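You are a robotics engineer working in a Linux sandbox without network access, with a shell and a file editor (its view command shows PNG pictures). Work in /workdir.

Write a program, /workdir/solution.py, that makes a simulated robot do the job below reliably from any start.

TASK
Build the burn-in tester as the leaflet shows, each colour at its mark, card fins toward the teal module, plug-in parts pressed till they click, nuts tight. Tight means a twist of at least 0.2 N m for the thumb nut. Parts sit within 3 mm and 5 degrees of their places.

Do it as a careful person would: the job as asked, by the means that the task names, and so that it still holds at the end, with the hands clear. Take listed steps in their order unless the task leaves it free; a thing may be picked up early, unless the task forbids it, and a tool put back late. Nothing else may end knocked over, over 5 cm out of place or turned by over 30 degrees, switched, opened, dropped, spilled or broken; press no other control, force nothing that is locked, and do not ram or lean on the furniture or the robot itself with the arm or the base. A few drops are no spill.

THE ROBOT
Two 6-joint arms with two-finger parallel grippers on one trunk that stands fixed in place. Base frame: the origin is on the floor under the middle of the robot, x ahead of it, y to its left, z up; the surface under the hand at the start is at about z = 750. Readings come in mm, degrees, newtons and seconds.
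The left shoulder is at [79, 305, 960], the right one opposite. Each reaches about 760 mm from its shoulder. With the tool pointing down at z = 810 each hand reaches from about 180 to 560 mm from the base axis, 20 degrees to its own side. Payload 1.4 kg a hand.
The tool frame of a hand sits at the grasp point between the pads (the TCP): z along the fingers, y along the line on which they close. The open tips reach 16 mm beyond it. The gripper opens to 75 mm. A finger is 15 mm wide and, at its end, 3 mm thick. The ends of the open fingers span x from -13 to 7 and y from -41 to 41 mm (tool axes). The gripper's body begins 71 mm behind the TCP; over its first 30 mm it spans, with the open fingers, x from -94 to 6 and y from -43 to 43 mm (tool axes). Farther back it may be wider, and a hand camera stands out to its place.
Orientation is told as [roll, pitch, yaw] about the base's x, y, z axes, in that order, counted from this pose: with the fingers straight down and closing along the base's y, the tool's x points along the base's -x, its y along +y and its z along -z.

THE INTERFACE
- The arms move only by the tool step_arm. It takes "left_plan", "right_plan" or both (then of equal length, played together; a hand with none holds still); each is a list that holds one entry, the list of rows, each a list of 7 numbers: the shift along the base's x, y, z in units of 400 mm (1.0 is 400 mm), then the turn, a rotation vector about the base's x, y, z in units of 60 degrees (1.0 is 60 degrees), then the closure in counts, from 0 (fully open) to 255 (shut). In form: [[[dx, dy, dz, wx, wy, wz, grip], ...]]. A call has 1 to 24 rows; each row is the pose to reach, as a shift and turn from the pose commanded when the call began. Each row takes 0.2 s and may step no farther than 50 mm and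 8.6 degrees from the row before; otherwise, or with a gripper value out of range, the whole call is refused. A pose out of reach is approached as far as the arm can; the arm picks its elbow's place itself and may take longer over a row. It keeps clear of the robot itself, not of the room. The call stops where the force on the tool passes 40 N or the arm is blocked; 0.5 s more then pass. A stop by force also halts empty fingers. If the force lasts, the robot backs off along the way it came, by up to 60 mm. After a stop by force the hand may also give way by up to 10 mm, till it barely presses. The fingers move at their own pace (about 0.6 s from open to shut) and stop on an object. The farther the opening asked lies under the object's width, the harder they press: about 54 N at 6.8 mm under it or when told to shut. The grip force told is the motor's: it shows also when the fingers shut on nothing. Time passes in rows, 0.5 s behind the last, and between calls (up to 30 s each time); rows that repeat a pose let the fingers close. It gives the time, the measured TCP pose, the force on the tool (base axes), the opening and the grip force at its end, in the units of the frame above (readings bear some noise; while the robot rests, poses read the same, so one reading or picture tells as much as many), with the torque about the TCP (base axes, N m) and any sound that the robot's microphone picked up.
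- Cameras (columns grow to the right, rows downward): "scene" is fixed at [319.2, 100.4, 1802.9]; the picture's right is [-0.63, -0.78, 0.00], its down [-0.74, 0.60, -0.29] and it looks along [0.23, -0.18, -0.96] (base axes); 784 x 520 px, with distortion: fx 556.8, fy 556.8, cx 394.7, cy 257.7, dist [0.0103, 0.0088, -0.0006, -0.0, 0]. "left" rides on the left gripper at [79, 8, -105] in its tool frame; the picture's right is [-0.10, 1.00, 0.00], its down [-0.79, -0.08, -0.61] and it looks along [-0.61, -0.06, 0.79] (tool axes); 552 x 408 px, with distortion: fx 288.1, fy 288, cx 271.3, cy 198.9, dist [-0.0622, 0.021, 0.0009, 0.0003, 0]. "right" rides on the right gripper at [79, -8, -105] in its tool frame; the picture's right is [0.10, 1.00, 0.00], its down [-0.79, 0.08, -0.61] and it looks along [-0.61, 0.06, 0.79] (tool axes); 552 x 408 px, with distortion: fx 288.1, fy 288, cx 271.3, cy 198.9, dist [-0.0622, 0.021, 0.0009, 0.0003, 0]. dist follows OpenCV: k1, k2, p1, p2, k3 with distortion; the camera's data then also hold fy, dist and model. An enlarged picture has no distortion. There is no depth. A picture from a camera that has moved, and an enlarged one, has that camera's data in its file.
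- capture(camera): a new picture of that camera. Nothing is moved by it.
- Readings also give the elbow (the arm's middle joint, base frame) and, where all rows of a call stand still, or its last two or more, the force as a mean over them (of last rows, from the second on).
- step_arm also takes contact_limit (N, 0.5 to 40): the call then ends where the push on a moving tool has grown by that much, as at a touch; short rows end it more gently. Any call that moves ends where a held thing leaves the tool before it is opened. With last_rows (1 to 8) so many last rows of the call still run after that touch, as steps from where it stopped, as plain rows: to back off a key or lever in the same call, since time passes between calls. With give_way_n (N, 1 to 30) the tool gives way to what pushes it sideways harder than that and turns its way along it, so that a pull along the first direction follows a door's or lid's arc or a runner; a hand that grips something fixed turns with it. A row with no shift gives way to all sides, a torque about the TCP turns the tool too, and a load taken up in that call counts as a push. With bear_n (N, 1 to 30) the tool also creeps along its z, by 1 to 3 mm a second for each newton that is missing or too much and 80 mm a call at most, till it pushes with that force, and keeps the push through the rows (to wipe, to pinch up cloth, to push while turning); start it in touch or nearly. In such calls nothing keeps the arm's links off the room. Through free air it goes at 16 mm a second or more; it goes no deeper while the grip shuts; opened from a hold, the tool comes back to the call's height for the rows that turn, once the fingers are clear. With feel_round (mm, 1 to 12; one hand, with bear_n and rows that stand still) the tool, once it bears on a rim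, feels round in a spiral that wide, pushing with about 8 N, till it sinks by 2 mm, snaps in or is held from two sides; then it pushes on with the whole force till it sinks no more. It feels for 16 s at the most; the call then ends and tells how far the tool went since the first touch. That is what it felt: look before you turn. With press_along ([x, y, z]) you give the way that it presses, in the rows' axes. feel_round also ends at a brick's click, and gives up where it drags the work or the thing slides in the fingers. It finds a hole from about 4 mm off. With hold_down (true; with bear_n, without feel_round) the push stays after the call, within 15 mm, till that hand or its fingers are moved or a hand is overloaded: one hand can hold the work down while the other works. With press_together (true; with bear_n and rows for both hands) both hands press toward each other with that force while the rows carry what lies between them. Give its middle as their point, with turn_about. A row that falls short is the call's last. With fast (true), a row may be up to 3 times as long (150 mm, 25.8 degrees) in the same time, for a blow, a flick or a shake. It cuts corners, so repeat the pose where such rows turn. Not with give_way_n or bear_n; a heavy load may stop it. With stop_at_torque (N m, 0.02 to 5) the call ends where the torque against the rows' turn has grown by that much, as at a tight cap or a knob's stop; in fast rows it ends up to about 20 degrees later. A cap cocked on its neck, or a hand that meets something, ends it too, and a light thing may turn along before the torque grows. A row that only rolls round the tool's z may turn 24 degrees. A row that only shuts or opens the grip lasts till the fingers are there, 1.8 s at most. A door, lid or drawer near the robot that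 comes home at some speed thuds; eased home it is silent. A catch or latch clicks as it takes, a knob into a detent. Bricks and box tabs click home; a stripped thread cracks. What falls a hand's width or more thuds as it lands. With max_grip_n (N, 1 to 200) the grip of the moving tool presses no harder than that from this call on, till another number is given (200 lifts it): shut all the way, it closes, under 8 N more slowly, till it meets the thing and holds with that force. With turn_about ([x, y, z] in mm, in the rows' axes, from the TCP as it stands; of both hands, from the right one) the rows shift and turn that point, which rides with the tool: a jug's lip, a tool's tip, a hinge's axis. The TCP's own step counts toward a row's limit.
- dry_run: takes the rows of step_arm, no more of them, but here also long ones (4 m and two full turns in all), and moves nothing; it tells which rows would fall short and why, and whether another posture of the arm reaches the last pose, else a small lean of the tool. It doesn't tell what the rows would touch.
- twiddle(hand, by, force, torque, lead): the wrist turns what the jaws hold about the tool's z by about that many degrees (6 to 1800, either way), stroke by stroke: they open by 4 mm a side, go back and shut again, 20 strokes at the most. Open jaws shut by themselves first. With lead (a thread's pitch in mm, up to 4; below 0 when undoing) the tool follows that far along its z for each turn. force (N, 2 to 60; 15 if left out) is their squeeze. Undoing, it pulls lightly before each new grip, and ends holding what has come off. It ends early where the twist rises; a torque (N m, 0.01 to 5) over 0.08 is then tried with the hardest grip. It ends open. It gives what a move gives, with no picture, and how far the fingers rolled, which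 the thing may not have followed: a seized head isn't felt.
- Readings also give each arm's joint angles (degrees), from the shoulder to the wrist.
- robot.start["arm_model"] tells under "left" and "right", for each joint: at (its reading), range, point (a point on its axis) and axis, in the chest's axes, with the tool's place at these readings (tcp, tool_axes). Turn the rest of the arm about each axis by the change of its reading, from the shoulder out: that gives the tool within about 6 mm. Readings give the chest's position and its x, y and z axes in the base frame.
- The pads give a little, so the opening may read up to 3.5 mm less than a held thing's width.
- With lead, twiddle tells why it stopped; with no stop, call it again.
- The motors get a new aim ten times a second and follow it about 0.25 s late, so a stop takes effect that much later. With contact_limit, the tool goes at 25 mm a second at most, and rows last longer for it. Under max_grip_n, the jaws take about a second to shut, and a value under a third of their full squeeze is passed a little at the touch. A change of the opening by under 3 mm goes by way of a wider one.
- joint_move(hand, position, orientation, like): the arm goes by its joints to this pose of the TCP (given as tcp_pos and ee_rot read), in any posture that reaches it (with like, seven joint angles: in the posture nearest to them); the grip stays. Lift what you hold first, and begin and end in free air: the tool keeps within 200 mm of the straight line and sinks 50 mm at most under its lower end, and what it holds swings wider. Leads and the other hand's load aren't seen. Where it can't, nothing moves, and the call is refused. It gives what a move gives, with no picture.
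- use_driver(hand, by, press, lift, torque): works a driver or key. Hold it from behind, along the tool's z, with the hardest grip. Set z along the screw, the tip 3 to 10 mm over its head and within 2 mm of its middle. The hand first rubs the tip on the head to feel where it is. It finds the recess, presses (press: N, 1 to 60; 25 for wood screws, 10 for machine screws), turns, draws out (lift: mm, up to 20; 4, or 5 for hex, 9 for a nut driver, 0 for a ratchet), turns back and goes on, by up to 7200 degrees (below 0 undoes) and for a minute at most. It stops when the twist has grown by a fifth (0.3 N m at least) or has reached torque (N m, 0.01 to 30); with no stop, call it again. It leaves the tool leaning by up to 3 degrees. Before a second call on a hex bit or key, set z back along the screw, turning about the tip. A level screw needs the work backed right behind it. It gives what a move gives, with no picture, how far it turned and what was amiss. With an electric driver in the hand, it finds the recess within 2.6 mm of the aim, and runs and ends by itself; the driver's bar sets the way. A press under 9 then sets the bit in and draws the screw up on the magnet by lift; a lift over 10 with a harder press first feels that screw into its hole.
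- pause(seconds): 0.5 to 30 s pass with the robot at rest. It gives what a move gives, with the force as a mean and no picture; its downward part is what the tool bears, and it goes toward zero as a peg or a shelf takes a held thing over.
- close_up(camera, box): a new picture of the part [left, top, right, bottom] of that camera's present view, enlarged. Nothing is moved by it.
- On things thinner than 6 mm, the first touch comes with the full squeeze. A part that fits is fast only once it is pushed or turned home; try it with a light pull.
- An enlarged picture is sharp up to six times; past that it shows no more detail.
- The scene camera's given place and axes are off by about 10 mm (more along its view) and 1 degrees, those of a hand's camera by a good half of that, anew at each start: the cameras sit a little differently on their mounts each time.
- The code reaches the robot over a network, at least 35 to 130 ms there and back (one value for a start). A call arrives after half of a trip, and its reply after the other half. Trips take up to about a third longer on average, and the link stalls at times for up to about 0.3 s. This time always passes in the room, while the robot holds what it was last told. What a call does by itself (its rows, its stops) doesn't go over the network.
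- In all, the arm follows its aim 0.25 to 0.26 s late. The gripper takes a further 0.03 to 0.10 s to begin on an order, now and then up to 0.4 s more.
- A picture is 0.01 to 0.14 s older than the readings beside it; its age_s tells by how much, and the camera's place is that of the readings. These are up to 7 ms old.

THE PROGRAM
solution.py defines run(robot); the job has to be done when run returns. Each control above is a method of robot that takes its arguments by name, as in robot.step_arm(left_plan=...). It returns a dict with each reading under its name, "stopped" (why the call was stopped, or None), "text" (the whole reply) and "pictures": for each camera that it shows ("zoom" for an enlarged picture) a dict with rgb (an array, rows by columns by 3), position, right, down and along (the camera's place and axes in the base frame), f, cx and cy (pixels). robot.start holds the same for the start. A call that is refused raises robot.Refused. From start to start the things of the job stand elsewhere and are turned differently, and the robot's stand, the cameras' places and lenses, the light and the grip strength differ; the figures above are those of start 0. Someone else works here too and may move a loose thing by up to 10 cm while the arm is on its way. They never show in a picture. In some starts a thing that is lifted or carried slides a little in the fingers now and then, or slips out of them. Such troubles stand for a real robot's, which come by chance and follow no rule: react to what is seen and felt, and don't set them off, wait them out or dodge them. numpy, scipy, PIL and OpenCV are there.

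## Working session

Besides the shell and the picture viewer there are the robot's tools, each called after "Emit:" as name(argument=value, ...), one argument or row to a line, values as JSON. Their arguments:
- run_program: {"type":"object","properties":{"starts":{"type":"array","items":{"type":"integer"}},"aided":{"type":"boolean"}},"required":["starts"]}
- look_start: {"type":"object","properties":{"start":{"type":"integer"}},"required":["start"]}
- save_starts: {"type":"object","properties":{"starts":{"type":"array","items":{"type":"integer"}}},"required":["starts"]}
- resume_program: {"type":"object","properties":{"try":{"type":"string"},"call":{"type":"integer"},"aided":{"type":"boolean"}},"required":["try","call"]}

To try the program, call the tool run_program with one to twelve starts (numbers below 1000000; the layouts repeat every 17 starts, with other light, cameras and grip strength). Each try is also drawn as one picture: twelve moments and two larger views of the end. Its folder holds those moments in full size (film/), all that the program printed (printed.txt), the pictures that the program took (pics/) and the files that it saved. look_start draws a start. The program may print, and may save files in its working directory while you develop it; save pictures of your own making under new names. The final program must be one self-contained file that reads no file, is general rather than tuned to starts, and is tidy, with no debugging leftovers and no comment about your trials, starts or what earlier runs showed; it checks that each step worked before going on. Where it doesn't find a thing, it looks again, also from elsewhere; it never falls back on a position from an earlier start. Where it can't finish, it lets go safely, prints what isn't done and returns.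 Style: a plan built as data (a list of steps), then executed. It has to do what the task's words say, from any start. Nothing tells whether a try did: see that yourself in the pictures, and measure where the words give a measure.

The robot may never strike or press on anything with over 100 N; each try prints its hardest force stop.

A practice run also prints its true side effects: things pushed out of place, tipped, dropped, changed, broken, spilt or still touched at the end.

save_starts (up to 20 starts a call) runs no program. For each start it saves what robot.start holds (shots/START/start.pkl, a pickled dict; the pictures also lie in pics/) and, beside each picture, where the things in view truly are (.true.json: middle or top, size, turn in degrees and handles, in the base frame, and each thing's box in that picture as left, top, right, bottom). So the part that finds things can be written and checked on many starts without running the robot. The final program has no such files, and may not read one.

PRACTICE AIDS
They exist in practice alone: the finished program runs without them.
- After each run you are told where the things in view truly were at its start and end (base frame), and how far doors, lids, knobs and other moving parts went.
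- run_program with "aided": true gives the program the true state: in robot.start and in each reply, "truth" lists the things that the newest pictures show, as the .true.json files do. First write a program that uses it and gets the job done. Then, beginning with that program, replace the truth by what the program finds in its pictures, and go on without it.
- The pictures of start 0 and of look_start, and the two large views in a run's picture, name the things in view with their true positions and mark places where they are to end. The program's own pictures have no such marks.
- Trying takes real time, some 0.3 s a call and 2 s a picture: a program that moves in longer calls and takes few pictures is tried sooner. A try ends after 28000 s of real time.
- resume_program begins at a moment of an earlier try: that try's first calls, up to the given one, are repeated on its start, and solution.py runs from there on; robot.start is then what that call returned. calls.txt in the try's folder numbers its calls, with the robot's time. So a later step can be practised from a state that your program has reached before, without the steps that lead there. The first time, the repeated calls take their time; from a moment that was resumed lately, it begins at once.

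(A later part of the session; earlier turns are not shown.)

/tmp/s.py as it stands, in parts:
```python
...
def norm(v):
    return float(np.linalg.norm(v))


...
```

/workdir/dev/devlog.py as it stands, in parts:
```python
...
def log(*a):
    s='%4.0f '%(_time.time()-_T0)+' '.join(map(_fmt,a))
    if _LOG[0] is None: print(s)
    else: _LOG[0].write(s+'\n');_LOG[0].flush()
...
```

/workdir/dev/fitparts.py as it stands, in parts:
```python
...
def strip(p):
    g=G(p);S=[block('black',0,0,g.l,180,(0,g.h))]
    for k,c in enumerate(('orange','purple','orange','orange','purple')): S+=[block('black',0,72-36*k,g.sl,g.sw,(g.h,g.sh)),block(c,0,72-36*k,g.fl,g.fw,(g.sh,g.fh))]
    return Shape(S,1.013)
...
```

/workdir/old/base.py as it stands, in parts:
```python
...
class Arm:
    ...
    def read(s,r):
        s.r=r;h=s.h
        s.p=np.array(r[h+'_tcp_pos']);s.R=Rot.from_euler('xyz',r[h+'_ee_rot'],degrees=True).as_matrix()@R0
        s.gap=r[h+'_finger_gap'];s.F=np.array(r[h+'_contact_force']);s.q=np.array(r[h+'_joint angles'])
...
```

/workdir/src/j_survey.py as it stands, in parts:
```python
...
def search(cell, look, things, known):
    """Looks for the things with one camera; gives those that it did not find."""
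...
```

View /workdir/pics/m.png

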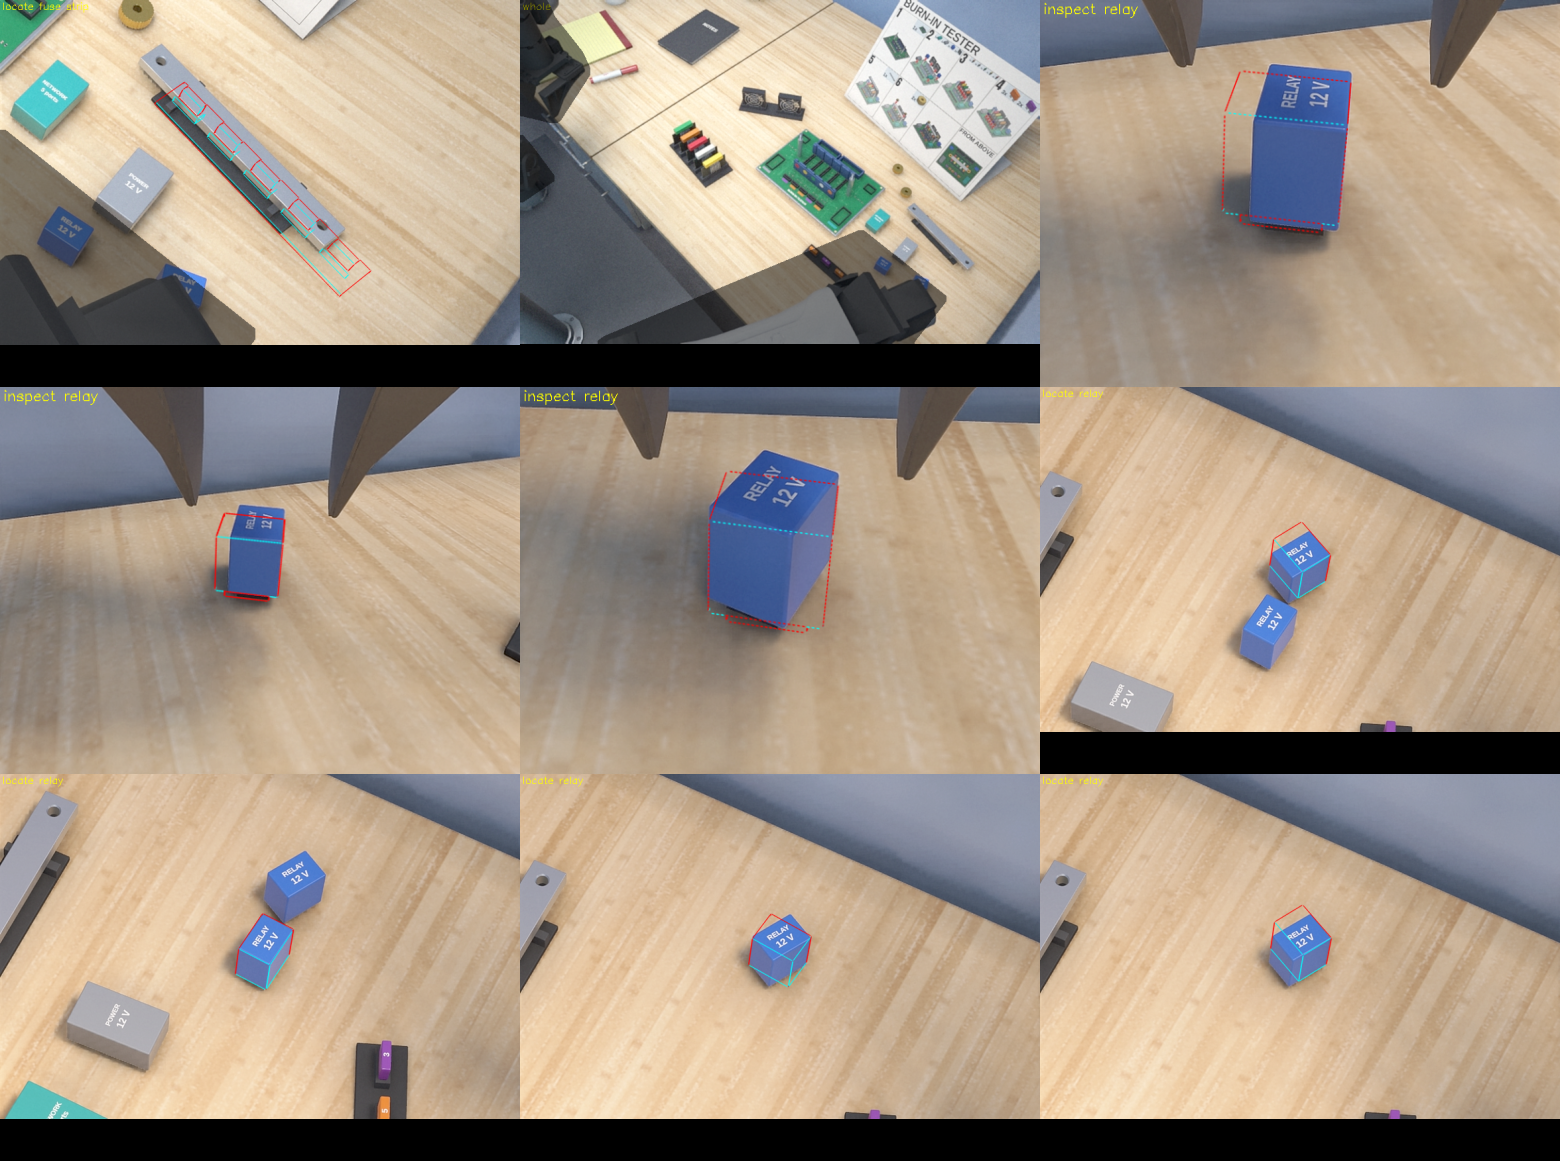

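```bash
cd /workdir; cat > /tmp/t.py <<'E'
import re,glob,numpy as np,collections
D=collections.defaultdict(list);I=collections.defaultdict(list)
for f in sorted(glob.glob('/workdir/runs/03*/log.txt')):
    T=open(f).read()
    for m in re.finditer(r'locate (.*?) ([\d.]+) ([\d.]+) ([\d.]+) (\d+) \[',T): D[m[1]].append([float(x) for x in m.groups()[1:]])
    for m in re.finditer(r'inspect (.*?) (left|right) ([\d.]+) (\d+) \[(.*)\]',T): I[m[1].split()[-1]].append(float(m[3]))
    m=re.search(r'stage bar right (\d+) (\S+) .*?inspect bar right (\S+) \d+ (\[.*?\]).*? at (\[.*?\]) (\[.*?\]).*?gripped (\[.*?\]) (\S+).*?lifted (\S+)',T,re.S)
    if m: print(f.split('/')[3][-2:],m[1],m[2],m[3],'insp',m[4].split()[:3],m[4].split()[4],'F',m[6],'grip',m[7].split()[:3],m[8],m[9],(re.search(r'set down .*\] (\S+)',T[m.end():m.end()+900]) or [0,'-'])[1])
np.set_printoptions(precision=2,suppress=True,linewidth=200)
for k,a in D.items():
    a=np.array(a);print(k,len(a),'score',np.percentile(a[:,1],(0,5,15,50)),'share',np.percentile(a[:,2],(0,5,15,50)))
for k,a in I.items(): print('inspect',k,len(a),np.sort(a)[:10],np.median(a))
E
dev/py /tmp/t.py | tr -d "',"
```

```text
24 12 -19 0.83 insp [[-0.4 -2.9 0.9] -0.2 F [-5.5 -0.6 0.3] grip [[1.4 0.5 2.4] 22.50 22.50 22.50
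25 6 -16 0.91 insp [[-2.9 -0.7 0.9] -0.0 F [-3.8 -0.5 0.0] grip [[1.2 -0.4 1.7] 22.70 22.70 22.70
26 12 -21 0.78 insp [[1.3 -1.5 0.5] -0.3 F [-8.8 0.7 1.0] grip [[0.5 0.6 3.4] 22.70 22.50 22.50
27 0 -21 0.83 insp [[0.9 -0.1 0.9] -0.4 F [0.9 -1.1 2.7] grip [[0.4 0.8 3.2] 22.60 22.60 22.60
28 0 -19 0.97 insp [[-5.5 -6.3 0.8] -0.2 F [-13.6 1.3 2.7] grip [[0.3 -0.2 2.1] 22.80 22.80 22.80
29 0 -21 0.88 insp [[-1.3 -1.5 -0.9] -0.1 F [-7.9 -0.2 1.7] grip [[-0.6 0.2 2.2] 22.80 22.80 22.80
30 6 -21 0.87 insp [[1.8 2.3 1.1] -0.2 F [9.2 -1.5 -0.9] grip [[1.3 0.4 2.6] 22.60 22.60 22.60
31 0 -21 0.91 insp [[6.0 6.4 1.0] -0.0 F [-11.0 1.5 1.5] grip [[0.2 -0.1 2.6] 22.60 22.60 22.60
32 0 -16 0.88 insp [[3.2 0.2 -0.4] -0.2 F [-5.8 0.7 1.5] grip [[1.7 -0.5 1.9] 22.60 22.60 22.60
33 12 31 0.94 insp [[1.3 -0.9 1.4] -0.7 F [-6.6 1.4 1.4] grip [[1.0 1.0 4.9] 22.10 22.10 22.10
35 0 -16 0.75 insp [[3.3 -4.4 1.3] -0.1 F [-0.6 0.0 1.2] grip [[0.6 -0.3 2.3] 22.60 22.60 22.60
37 0 -19 0.87 insp [[0.1 -0.7 0.9] -0.2 F [-11.2 -0.2 0.8] grip [[0.3 -1.3 2.3] 22.60 22.60 22.60
38 0 -21 0.81 insp [[2.5 -0.2 1.8] -0.5 F [7.4 1.6 -0.5] grip [[1.0 -1.2 1.4] 22.80 0.00 -
39 0 -19 0.96 insp [[-2.2 -8.3 0.4] -0.2 F [2.6 0.6 0.4] grip [[0.3 -1.0 1.7] 22.80 22.80 22.80
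40 0 -19 0.93 insp [[2.3 -5.2 0.1] -0.1 F [-4.7 -0.2 1.8] grip [[2.1 -0.8 2.1] 22.70 0.00 -
41 12 -19 0.84 insp [[-3.8 -2.9 5.6] -0.1 F [-3.3 -0.2 1.2] grip [[-1.0 -0.8 -0.0] 22.40 22.40 22.40
42 6 -16 0.84 insp [[0.5 2.3 0.1] -0.0 F [-0.5 -0.8 2.6] grip [[0.9 0.2 2.8] 22.40 22.40 22.40
43 12 -21 0.79 insp [[2.0 1.3 0.1] -0.2 F [-16.3 1.8 2.1] grip [[0.9 -1.4 3.3] 22.60 22.60 22.60
44 0 -21 0.82 insp [[1.0 -2.7 1.7] -0.5 F [-4.4 0.6 0.9] grip [[1.1 -0.4 2.4] 22.60 22.60 22.60
45 0 -19 0.95 insp [[-5.1 -8.2 0.6] -0.1 F [-9.8 2.5 0.3] grip [[1.3 -0.9 2.5] 22.60 22.60 22.60
46 0 -21 0.91 insp [[-0.6 -0.6 1.6] -0.5 F [7.5 -0.8 -0.7] grip [[-0.5 -0.8 2.1] 22.60 22.60 22.60
47 6 -21 0.82 insp [[1.9 1.2 1.8] -0.1 F [-3.6 -0.3 0.2] grip [[-0.0 0.4 2.2] 22.60 22.60 22.60
48 0 -21 0.81 insp [[5.6 5.0 1.8] -0.3 F [-6.8 1.1 1.1] grip [[-0.1 -0.5 2.5] 22.60 22.60 22.60
chassis 129 score [0.48 0.56 0.64 0.8 ] share [0.81 0.82 0.85 0.89]
card rack 92 score [0.44 0.49 0.79 0.86] share [0.12 0.19 0.63 0.82]
fan tray 81 score [0.89 0.92 0.92 0.95] share [0.88 0.89 0.97 0.99]
fuse strip 97 score [0.37 0.37 0.37 0.91] share [0.34 0.35 0.36 0.97]
bar rest 83 score [0.44 0.56 0.87 0.9 ] share [0.15 0.68 0.91 0.93]
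grey module 54 score [0.59 0.64 0.69 0.81] share [0.16 0.41 0.55 0.76]
teal module 50 score [0.65 0.72 0.75 0.79] share [0.65 0.67 0.76 0.89]
relay 112 score [0.61 0.68 0.7  0.79] share [0.54 0.62 0.89 0.98]
nut 149 score [0.82 0.91 0.96 0.97] share [0.63 0.75 0.83 0.95]
bar 8 score [0.76 0.76 0.76 0.78] share [0.7  0.7  0.71 0.75]
inspect module 51 [0.21 0.6  0.62 0.62 0.65 0.67 0.69 0.71 0.72 0.74] 0.81
inspect relay 65 [0.11 0.15 0.29 0.32 0.38 0.38 0.41 0.43 0.54 0.54] 0.92
inspect fan 49 [0.9  0.97 0.98 0.98 0.98 0.98 0.99 0.99 0.99 0.99] 1.0
inspect card 120 [0.73 0.76 0.77 0.84 0.85 0.87 0.87 0.87 0.88 0.88] 0.95
inspect fuse 115 [0.75 0.75 0.8  0.82 0.84 0.84 0.85 0.85 0.85 0.86] 0.97
inspect bar 44 [0.75 0.78 0.79 0.81 0.81 0.81 0.82 0.82 0.83 0.83] 0.91
inspect nut 91 [0.21 0.35 0.41 0.48 0.5  0.54 0.56 0.56 0.57 0.57] 0.76
inspect strip 4 [0.98 0.99 0.99 1.  ] 0.99
```

```bash
cd /workdir; cat > dev/slides.py <<'E'
import sys,re,glob
import numpy as np
for f in sorted(sum([glob.glob(f'/workdir/runs/{a}*/log.txt') for a in sys.argv[1:]],[])):
    cur='';out=[]
    for l in open(f):
        if ' == ' in l: cur=l[8:40].strip()
        m=re.search(r'(in hand|loose) ([\d.]+) \d+ \[(.*)\]',l)
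        if m:
            v=np.array(m[3].split(),float)
            if float(m[2])>.6 and m[1]=='in hand' and (v[2]>2.2 or np.linalg.norm(v[:3])>4.5 or np.linalg.norm(v[3:])>2.5) and (not out or out[-1][0]!=cur): out.append((cur,m[1],m[2],m[3]))
    [print(f.split('/')[3],*o) for o in out]
E
python dev/slides.py 031 | cut -c1-120; for s in 38 40; do n=$(grep "CHECKPOINT 20 " runs/031_start$s/log.txt | awk '{print $4}'); sed -n "$((n+4)),$((n+14))p" runs/031_start$s/trace.txt | cut -c1-260; done
```

```text
031_start40 teal module right 30 21 6.06 in hand 0.99 0.7 -0.0 3.5 -0.2 1.3 0.1
031_start40 fan left 60 48 38.84 in hand 0.89 5.4 0.4 6.1 0.0 0.0 0.5
031_start40 green card left 11.70 12 0.00 in hand 0.62 0.9 0.2 -0.7 -0.3 0.6 3.7
031_start41 orange card left 11.70 21 17.14 in hand 0.92 0.6 0.2 2.6 -0.1 0.1 0.2
031_start42 fan left 60 40 14.00 in hand 0.99 1.7 0.4 2.3 -0.3 -0.1 0.2
031_start46 orange card left 11.70 35 26.25 in hand 0.99 1.9 0.1 3.6 -0.4 -0.3 -0.2
031_start46 bar right 22 0 10.20 in hand 0.94 0.4 -0.0 2.3 0.1 -0.4 -0.1
031_start47 yellow card left 11.70 12 0.44 in hand 0.89 0.6 0.3 2.6 -0.5 -0.1 -0.3
031_start48 relay right 28 12 0.00 in hand 0.66 3.6 -0.4 9.0 0.2 0.2 -0.4
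546 step_arm {'right_plan': '2 rows to [2.4, 0.2, -10.4, 0.1, 0.1, -0.3, 153.0]'} -> t789.4 [650.5, -303.1, 793.3] [-22.6, -4.4, 83.6] F[1.4, 1.1, 1.6] T[0.05, 0.11, 0.06] g30.3/0.0 
547 step_arm {'right_plan': '3 rows to [6.9, -1.5, -17.5, -0.4, -0.1, 0.3, 153.0]'} -> t790.7 [658.0, -305.2, 778.1] [-22.9, -4.5, 83.6] F[7.4, 1.6, -0.5] T[-0.02, 0.1, -0.08] g30.3/0.0 
548 step_arm {'right_plan': '1 rows to [0.0, 0.0, 0.0, 0.0, 0.0, 0.0, 255.0]', 'max_grip_n': 200} -> t791.7 [658.2, -305.2, 777.7] [-22.7, -4.4, 83.6] F[3.0, 0.5, 1.0] T[0.01, 0.1, -0.04] g22.8/58.0 
549 step_arm {'right_plan': '5 rows to [1.0, -1.4, 35.8, 0.2, -0.2, -0.1, 255.0]'} -> t793.4 [652.7, -306.0, 798.7] [-21.2, -4.1, 83.6] F[2.7, 0.6, -2.1] T[-0.02, 0.01, -0.02] g22.8/58.3 
550 step_arm {'right_plan': '4 rows to [-70.7, 3.9, -2.6, -0.1, 0.1, -0.2, 255.0]'} -> t794.9 [586.9, -306.6, 804.2] [-22.2, -4.5, 83.4] F[10.4, -0.6, -2.1] T[-0.06, 0.12, 0.01] g0.0/41.5 
551 step_arm {'left_plan': '3 rows to [1.8, 0.9, 1.0, 0.3, -0.1, 0.1, 191.4]'} -> t795.7 [203.0, 405.5, 961.3] [1.5, -2.0, 10.9] F[-0.1, -0.6, -0.6] T[-0.01, 0.0, 0.03] g19.1/0.1 stopped in row 1 (right hand): the held thing left the tool; the commanded pose i
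552 step_arm {'right_plan': '3 rows to [-0.9, -1.9, -2.7, 0.2, 0.5, 0.1, 255.0]'} -> t796.9 [585.5, -308.9, 802.1] [-21.7, -4.3, 83.5] F[-2.8, -0.5, 0.1] T[0.01, -0.03, -0.03] g0.0/41.7 
553 step_arm {'right_plan': '1 rows to [0.0, 0.0, 0.0, 0.0, 0.0, 0.0, 221.0]'} -> t797.9 [585.9, -308.5, 802.1] [-21.7, -4.6, 83.6] F[-0.6, 0.2, 0.4] T[0.0, 0.01, 0.0] g10.0/0.0 
554 step_arm {'right_plan': '5 rows to [-21.8, -0.2, 50.9, 0.1, 0.7, 0.1, 221.0]'} -> t799.6 [565.3, -308.9, 848.3] [-20.8, -4.4, 83.6] F[1.8, -0.3, -0.9] T[0.02, -0.08, 0.01] g10.0/0.0 
555 step_arm {'right_plan': '21 rows to [-354.6, -48.6, 108.6, 19.8, 16.2, -94.8, 221.0]'} -> t804.7 [209.9, -356.2, 960.1] [1.7, -3.1, -13.8] F[1.3, 1.5, 0.0] T[-0.07, -0.06, -0.01] g10.0/0.1 
556 capture {'camera': 'scene'} -> 
579 step_arm {'right_plan': '3 rows to [13.4, -7.3, -21.7, -0.7, -0.4, -0.4, 153.0]'} -> t828.7 [654.3, -336.7, 814.7] [-24.2, 0.6, 92.4] F[-14.0, -1.5, 0.0] T[0.05, -0.1, 0.08] g29.7/0.0 
580 step_arm {'right_plan': '2 rows to [0.2, -1.3, -10.2, -0.2, 0.3, -0.2, 153.0]'} -> t829.7 [654.3, -339.3, 804.1] [-23.8, 0.8, 92.2] F[-8.3, 0.0, 0.8] T[0.03, 0.0, -0.02] g29.7/0.0 
581 step_arm {'right_plan': '3 rows to [6.7, 5.2, -19.0, 0.3, -0.1, 0.2, 153.0]'} -> t830.9 [661.1, -337.7, 787.0] [-24.0, 0.8, 92.3] F[-4.7, -0.2, 1.8] T[-0.01, 0.09, 0.03] g29.7/0.2 
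582 step_arm {'right_plan': '1 rows to [0.0, 0.0, 0.0, 0.0, 0.0, 0.0, 255.0]', 'max_grip_n': 200} -> t831.9 [663.2, -337.9, 787.7] [-24.5, 0.8, 92.2] F[-2.9, 0.8, 0.2] T[-0.02, 0.0, 0.0] g22.7/56.7 
583 step_arm {'right_plan': '5 rows to [1.9, -0.9, 36.6, -0.1, -0.8, -0.1, 255.0]'} -> t833.4 [659.7, -336.6, 812.0] [-23.7, 0.8, 92.3] F[-11.2, -0.8, -1.3] T[0.0, -0.1, 0.06] g0.0/44.0 
584 step_arm {'right_plan': '4 rows to [-70.1, 3.8, -2.7, -0.0, 0.0, -0.2, 255.0]'} -> t834.3 [659.6, -337.0, 814.1] [-24.2, 0.8, 92.3] F[-8.8, 0.1, -0.5] T[-0.02, -0.07, 0.0] g0.0/44.2 stopped in row 2 (right hand): the held thing left the tool; the commanded
585 step_arm {'left_plan': '3 rows to [2.2, 1.1, 0.7, 0.4, -0.1, 0.1, 191.4]'} -> t835.5 [204.7, 406.3, 959.4] [0.9, -1.1, 8.7] F[-0.4, 0.1, 0.0] T[-0.02, 0.02, -0.02] g19.0/0.1 
586 step_arm {'right_plan': '3 rows to [0.0, -0.0, -0.0, 0.0, 0.0, 0.0, 255.0]'} -> t836.6 [659.8, -337.0, 814.4] [-24.3, 0.8, 92.3] F[-5.8, -0.5, 0.8] T[0.02, -0.02, 0.01] g0.0/44.2 
587 step_arm {'right_plan': '1 rows to [0.0, 0.0, 0.0, 0.0, 0.0, 0.0, 221.0]'} -> t837.6 [660.8, -337.2, 815.4] [-24.2, 0.9, 92.3] F[-3.8, 0.7, -0.1] T[0.01, -0.05, 0.02] g10.1/0.0 
588 step_arm {'right_plan': '5 rows to [-18.5, -1.6, 54.7, -0.1, 0.2, -0.0, 221.0]'} -> t839.2 [640.9, -338.6, 862.2] [-23.3, 0.8, 92.2] F[-9.5, -0.1, -0.5] T[-0.02, -0.1, 0.02] g10.1/0.1 
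589 step_arm {'right_plan': '20 rows to [-424.2, -26.2, 97.2, 21.8, 11.2, -98.5, 221.0]'} -> t843.8 [216.9, -362.6, 966.4] [-2.8, -4.6, -7.9] F[1.4, -0.5, -0.8] T[0.0, -0.01, 0.09] g10.1/0.0 
```

```bash
cd /workdir; sed -n '/STEP 21 /,$p' runs/031_start39/log.txt | grep -v "locate" | cut -c1-140 | head -40; n=$(grep "CHECKPOINT 21 " runs/031_start39/log.txt | awk '{print $4}'); grep -n "stop\|reach\|block" runs/031_start39/trace.txt | cut -c1-420 | head -4
```

```text
1373 #### STEP 21 fit nut 2 of 2
1373 CHECKPOINT 21 549
1378 == stage nut right 48 0 [320.0 -340.0 0.0 0.0 0.0 30.0]
1385   miss right [-1.5 -0.3 -2.0 -0.0 0.6 -0.1] [0.7 1.5 0.5 -0.3 -0.3 0.0]
1388 inspect nut right 0.69 99 [-0.5 -7.1 1.5 0.2 -0.4 -0.7]
1389   miss right [0.3 0.3 -0.4 0.3 0.1 0.2] [-0.2 1.3 -0.7 -0.3 0.0 0.0]
1390   miss right [-0.3 -1.1 1.0 -0.1 0.1 -0.0] [-0.1 1.5 -1.0 -0.1 0.1 0.1]
1391   miss right [-0.5 0.3 -1.3 -0.0 -0.1 -0.0] [-0.3 0.9 -0.4 -0.2 0.2 0.1]
1391  at [0.5 -0.3 1.4 0.0 0.1 0.0] [-16.7 -4.1 1.7]
1392  gripped [0.2 -1.2 0.9 -0.1 0.0 -0.1] 24.10
1394  lifted 24.10
1401   miss right [-0.2 2.3 0.8 0.2 -0.1 -0.2] [-0.5 1.1 -1.2 -0.2 0.1 0.1]
1404  set down [-1.4 1.4 1.7 0.3 0.1 -0.1] [-2.5 1.0 6.4] 23.80
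1408   miss right [-0.6 0.6 0.0 -0.1 0.1 -0.0] [-0.7 2.5 -0.7 -0.1 0.1 0.0]
1408 ==  nut right 24.50 0 6.00
1409 TROUBLE fit nut 2 of 2 the right arm was stopped on its way
1415 TROUBLE fit nut 2 of 2 the right arm was stopped on its way
1419 TROUBLE fit nut 2 of 2 the right arm was stopped on its way
1424 TROUBLE fit nut 2 of 2 the right arm was stopped on its way
1424 CHECKPOINT fail21 577
1429 #### STEP 22 tighten nut 2 of 2
1429 CHECKPOINT 22 582
1431 TROUBLE tighten nut 2 of 2 the right arm was stopped on its way
1436 TROUBLE tighten nut 2 of 2 the right arm was stopped on its way
1441 TROUBLE tighten nut 2 of 2 the right arm was stopped on its way
1446 TROUBLE tighten nut 2 of 2 the right arm was stopped on its way
1446 CHECKPOINT fail22 598
562:562 step_arm {'right_plan': '18 rows to [28.5, 41.8, 13.3, -18.6, 45.2, -43.1, 124.1]'} -> t810.3 [291.6, -366.3, 854.7] [-7.2, -51.1, 56.0] F[-2.4, 0.2, -3.9] T[0.98, -0.75, 0.09] g38.8/0.0 stopped in row 5 (right hand): the force on the tool passed its limit at 59 N (the readings are from after the stop); the commanded pose is now the measured one
566:566 step_arm {'right_plan': '10 rows to [-111.7, 2.3, 31.2, 6.4, 16.1, -0.4, 124.1]'} -> t815.6 [286.5, -361.6, 884.8] [-24.4, -60.1, 74.7] F[1.0, -0.9, -2.1] T[-0.02, -0.21, 0.01] g38.8/0.2 stopped in row 8 (right hand): the force on the tool passed its limit at 45 N (the readings are from after the stop); the commanded pose is now the measured one
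567:567 step_arm {'right_plan': '18 rows to [-85.1, 2.8, 72.7, -16.8, 62.4, -57.8, 124.1]'} -> t816.7 [284.5, -360.9, 882.3] [-22.1, -59.6, 72.9] F[-0.6, -1.0, -2.0] T[-0.05, -0.07, 0.03] g38.8/0.1 stopped in row 2 (right hand): the force on the tool passed its limit at 45 N (the readings are from after the stop); the commanded pose is now the measured one
571:571 step_arm {'right_plan': '5 rows to [-35.0, -37.3, 23.9, 0.1, 1.1, -0.1, 124.1]'} -> t820.9 [279.7, -359.1, 886.1] [-21.3, -60.9, 72.5] F[2.3, 2.7, -5.0] T[0.64, -0.63, 0.26] g38.8/0.0 right hand out of reach, approached as far as the arm can: row 2 (row 2: joint 6 at its end (1 is at the shoulder); short by 12.0 mm and 0.0 degrees)
```

```bash
cd /workdir; wc -l src/*.py; ls dev runs | head -80
```

```text
   115 src/a_geom.py
   371 src/b_track.py
    79 src/c_models.py
    79 src/d_kin.py
    81 src/e_hand.py
   282 src/f_arm.py
    68 src/g_parts.py
    97 src/h_cell.py
   153 src/i_plan.py
   256 src/j_survey.py
   255 src/k_skills.py
   216 src/l_fit.py
    73 src/m_run.py
  2125 total
dev:
__pycache__
board.pkl
boardpar.pkl
build.py
devbuild.py
devlog.py
ed.py
feas.py
fitboard.py
fitnut.py
fitparts.py
h.py
held.py
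layouts.pkl
lib.py
mont.py
nr.py
py
show.py
slides.py
st1.py
stats.py
stiff.py
sv2.py
sv3.py
t1.py
t2.py
t3.py
top.py

runs:
029_start18
029_start19
029_start20
029_start21
029_start22
029_start23
030_start24
030_start25
030_start26
030_start27
030_start28
030_start29
030_start30
030_start31
030_start32
030_start33
030_start35
030_start37
031_start36
031_start38
031_start39
031_start40
031_start41
031_start42
031_start43
031_start44
031_start45
031_start46
031_start47
031_start48
```

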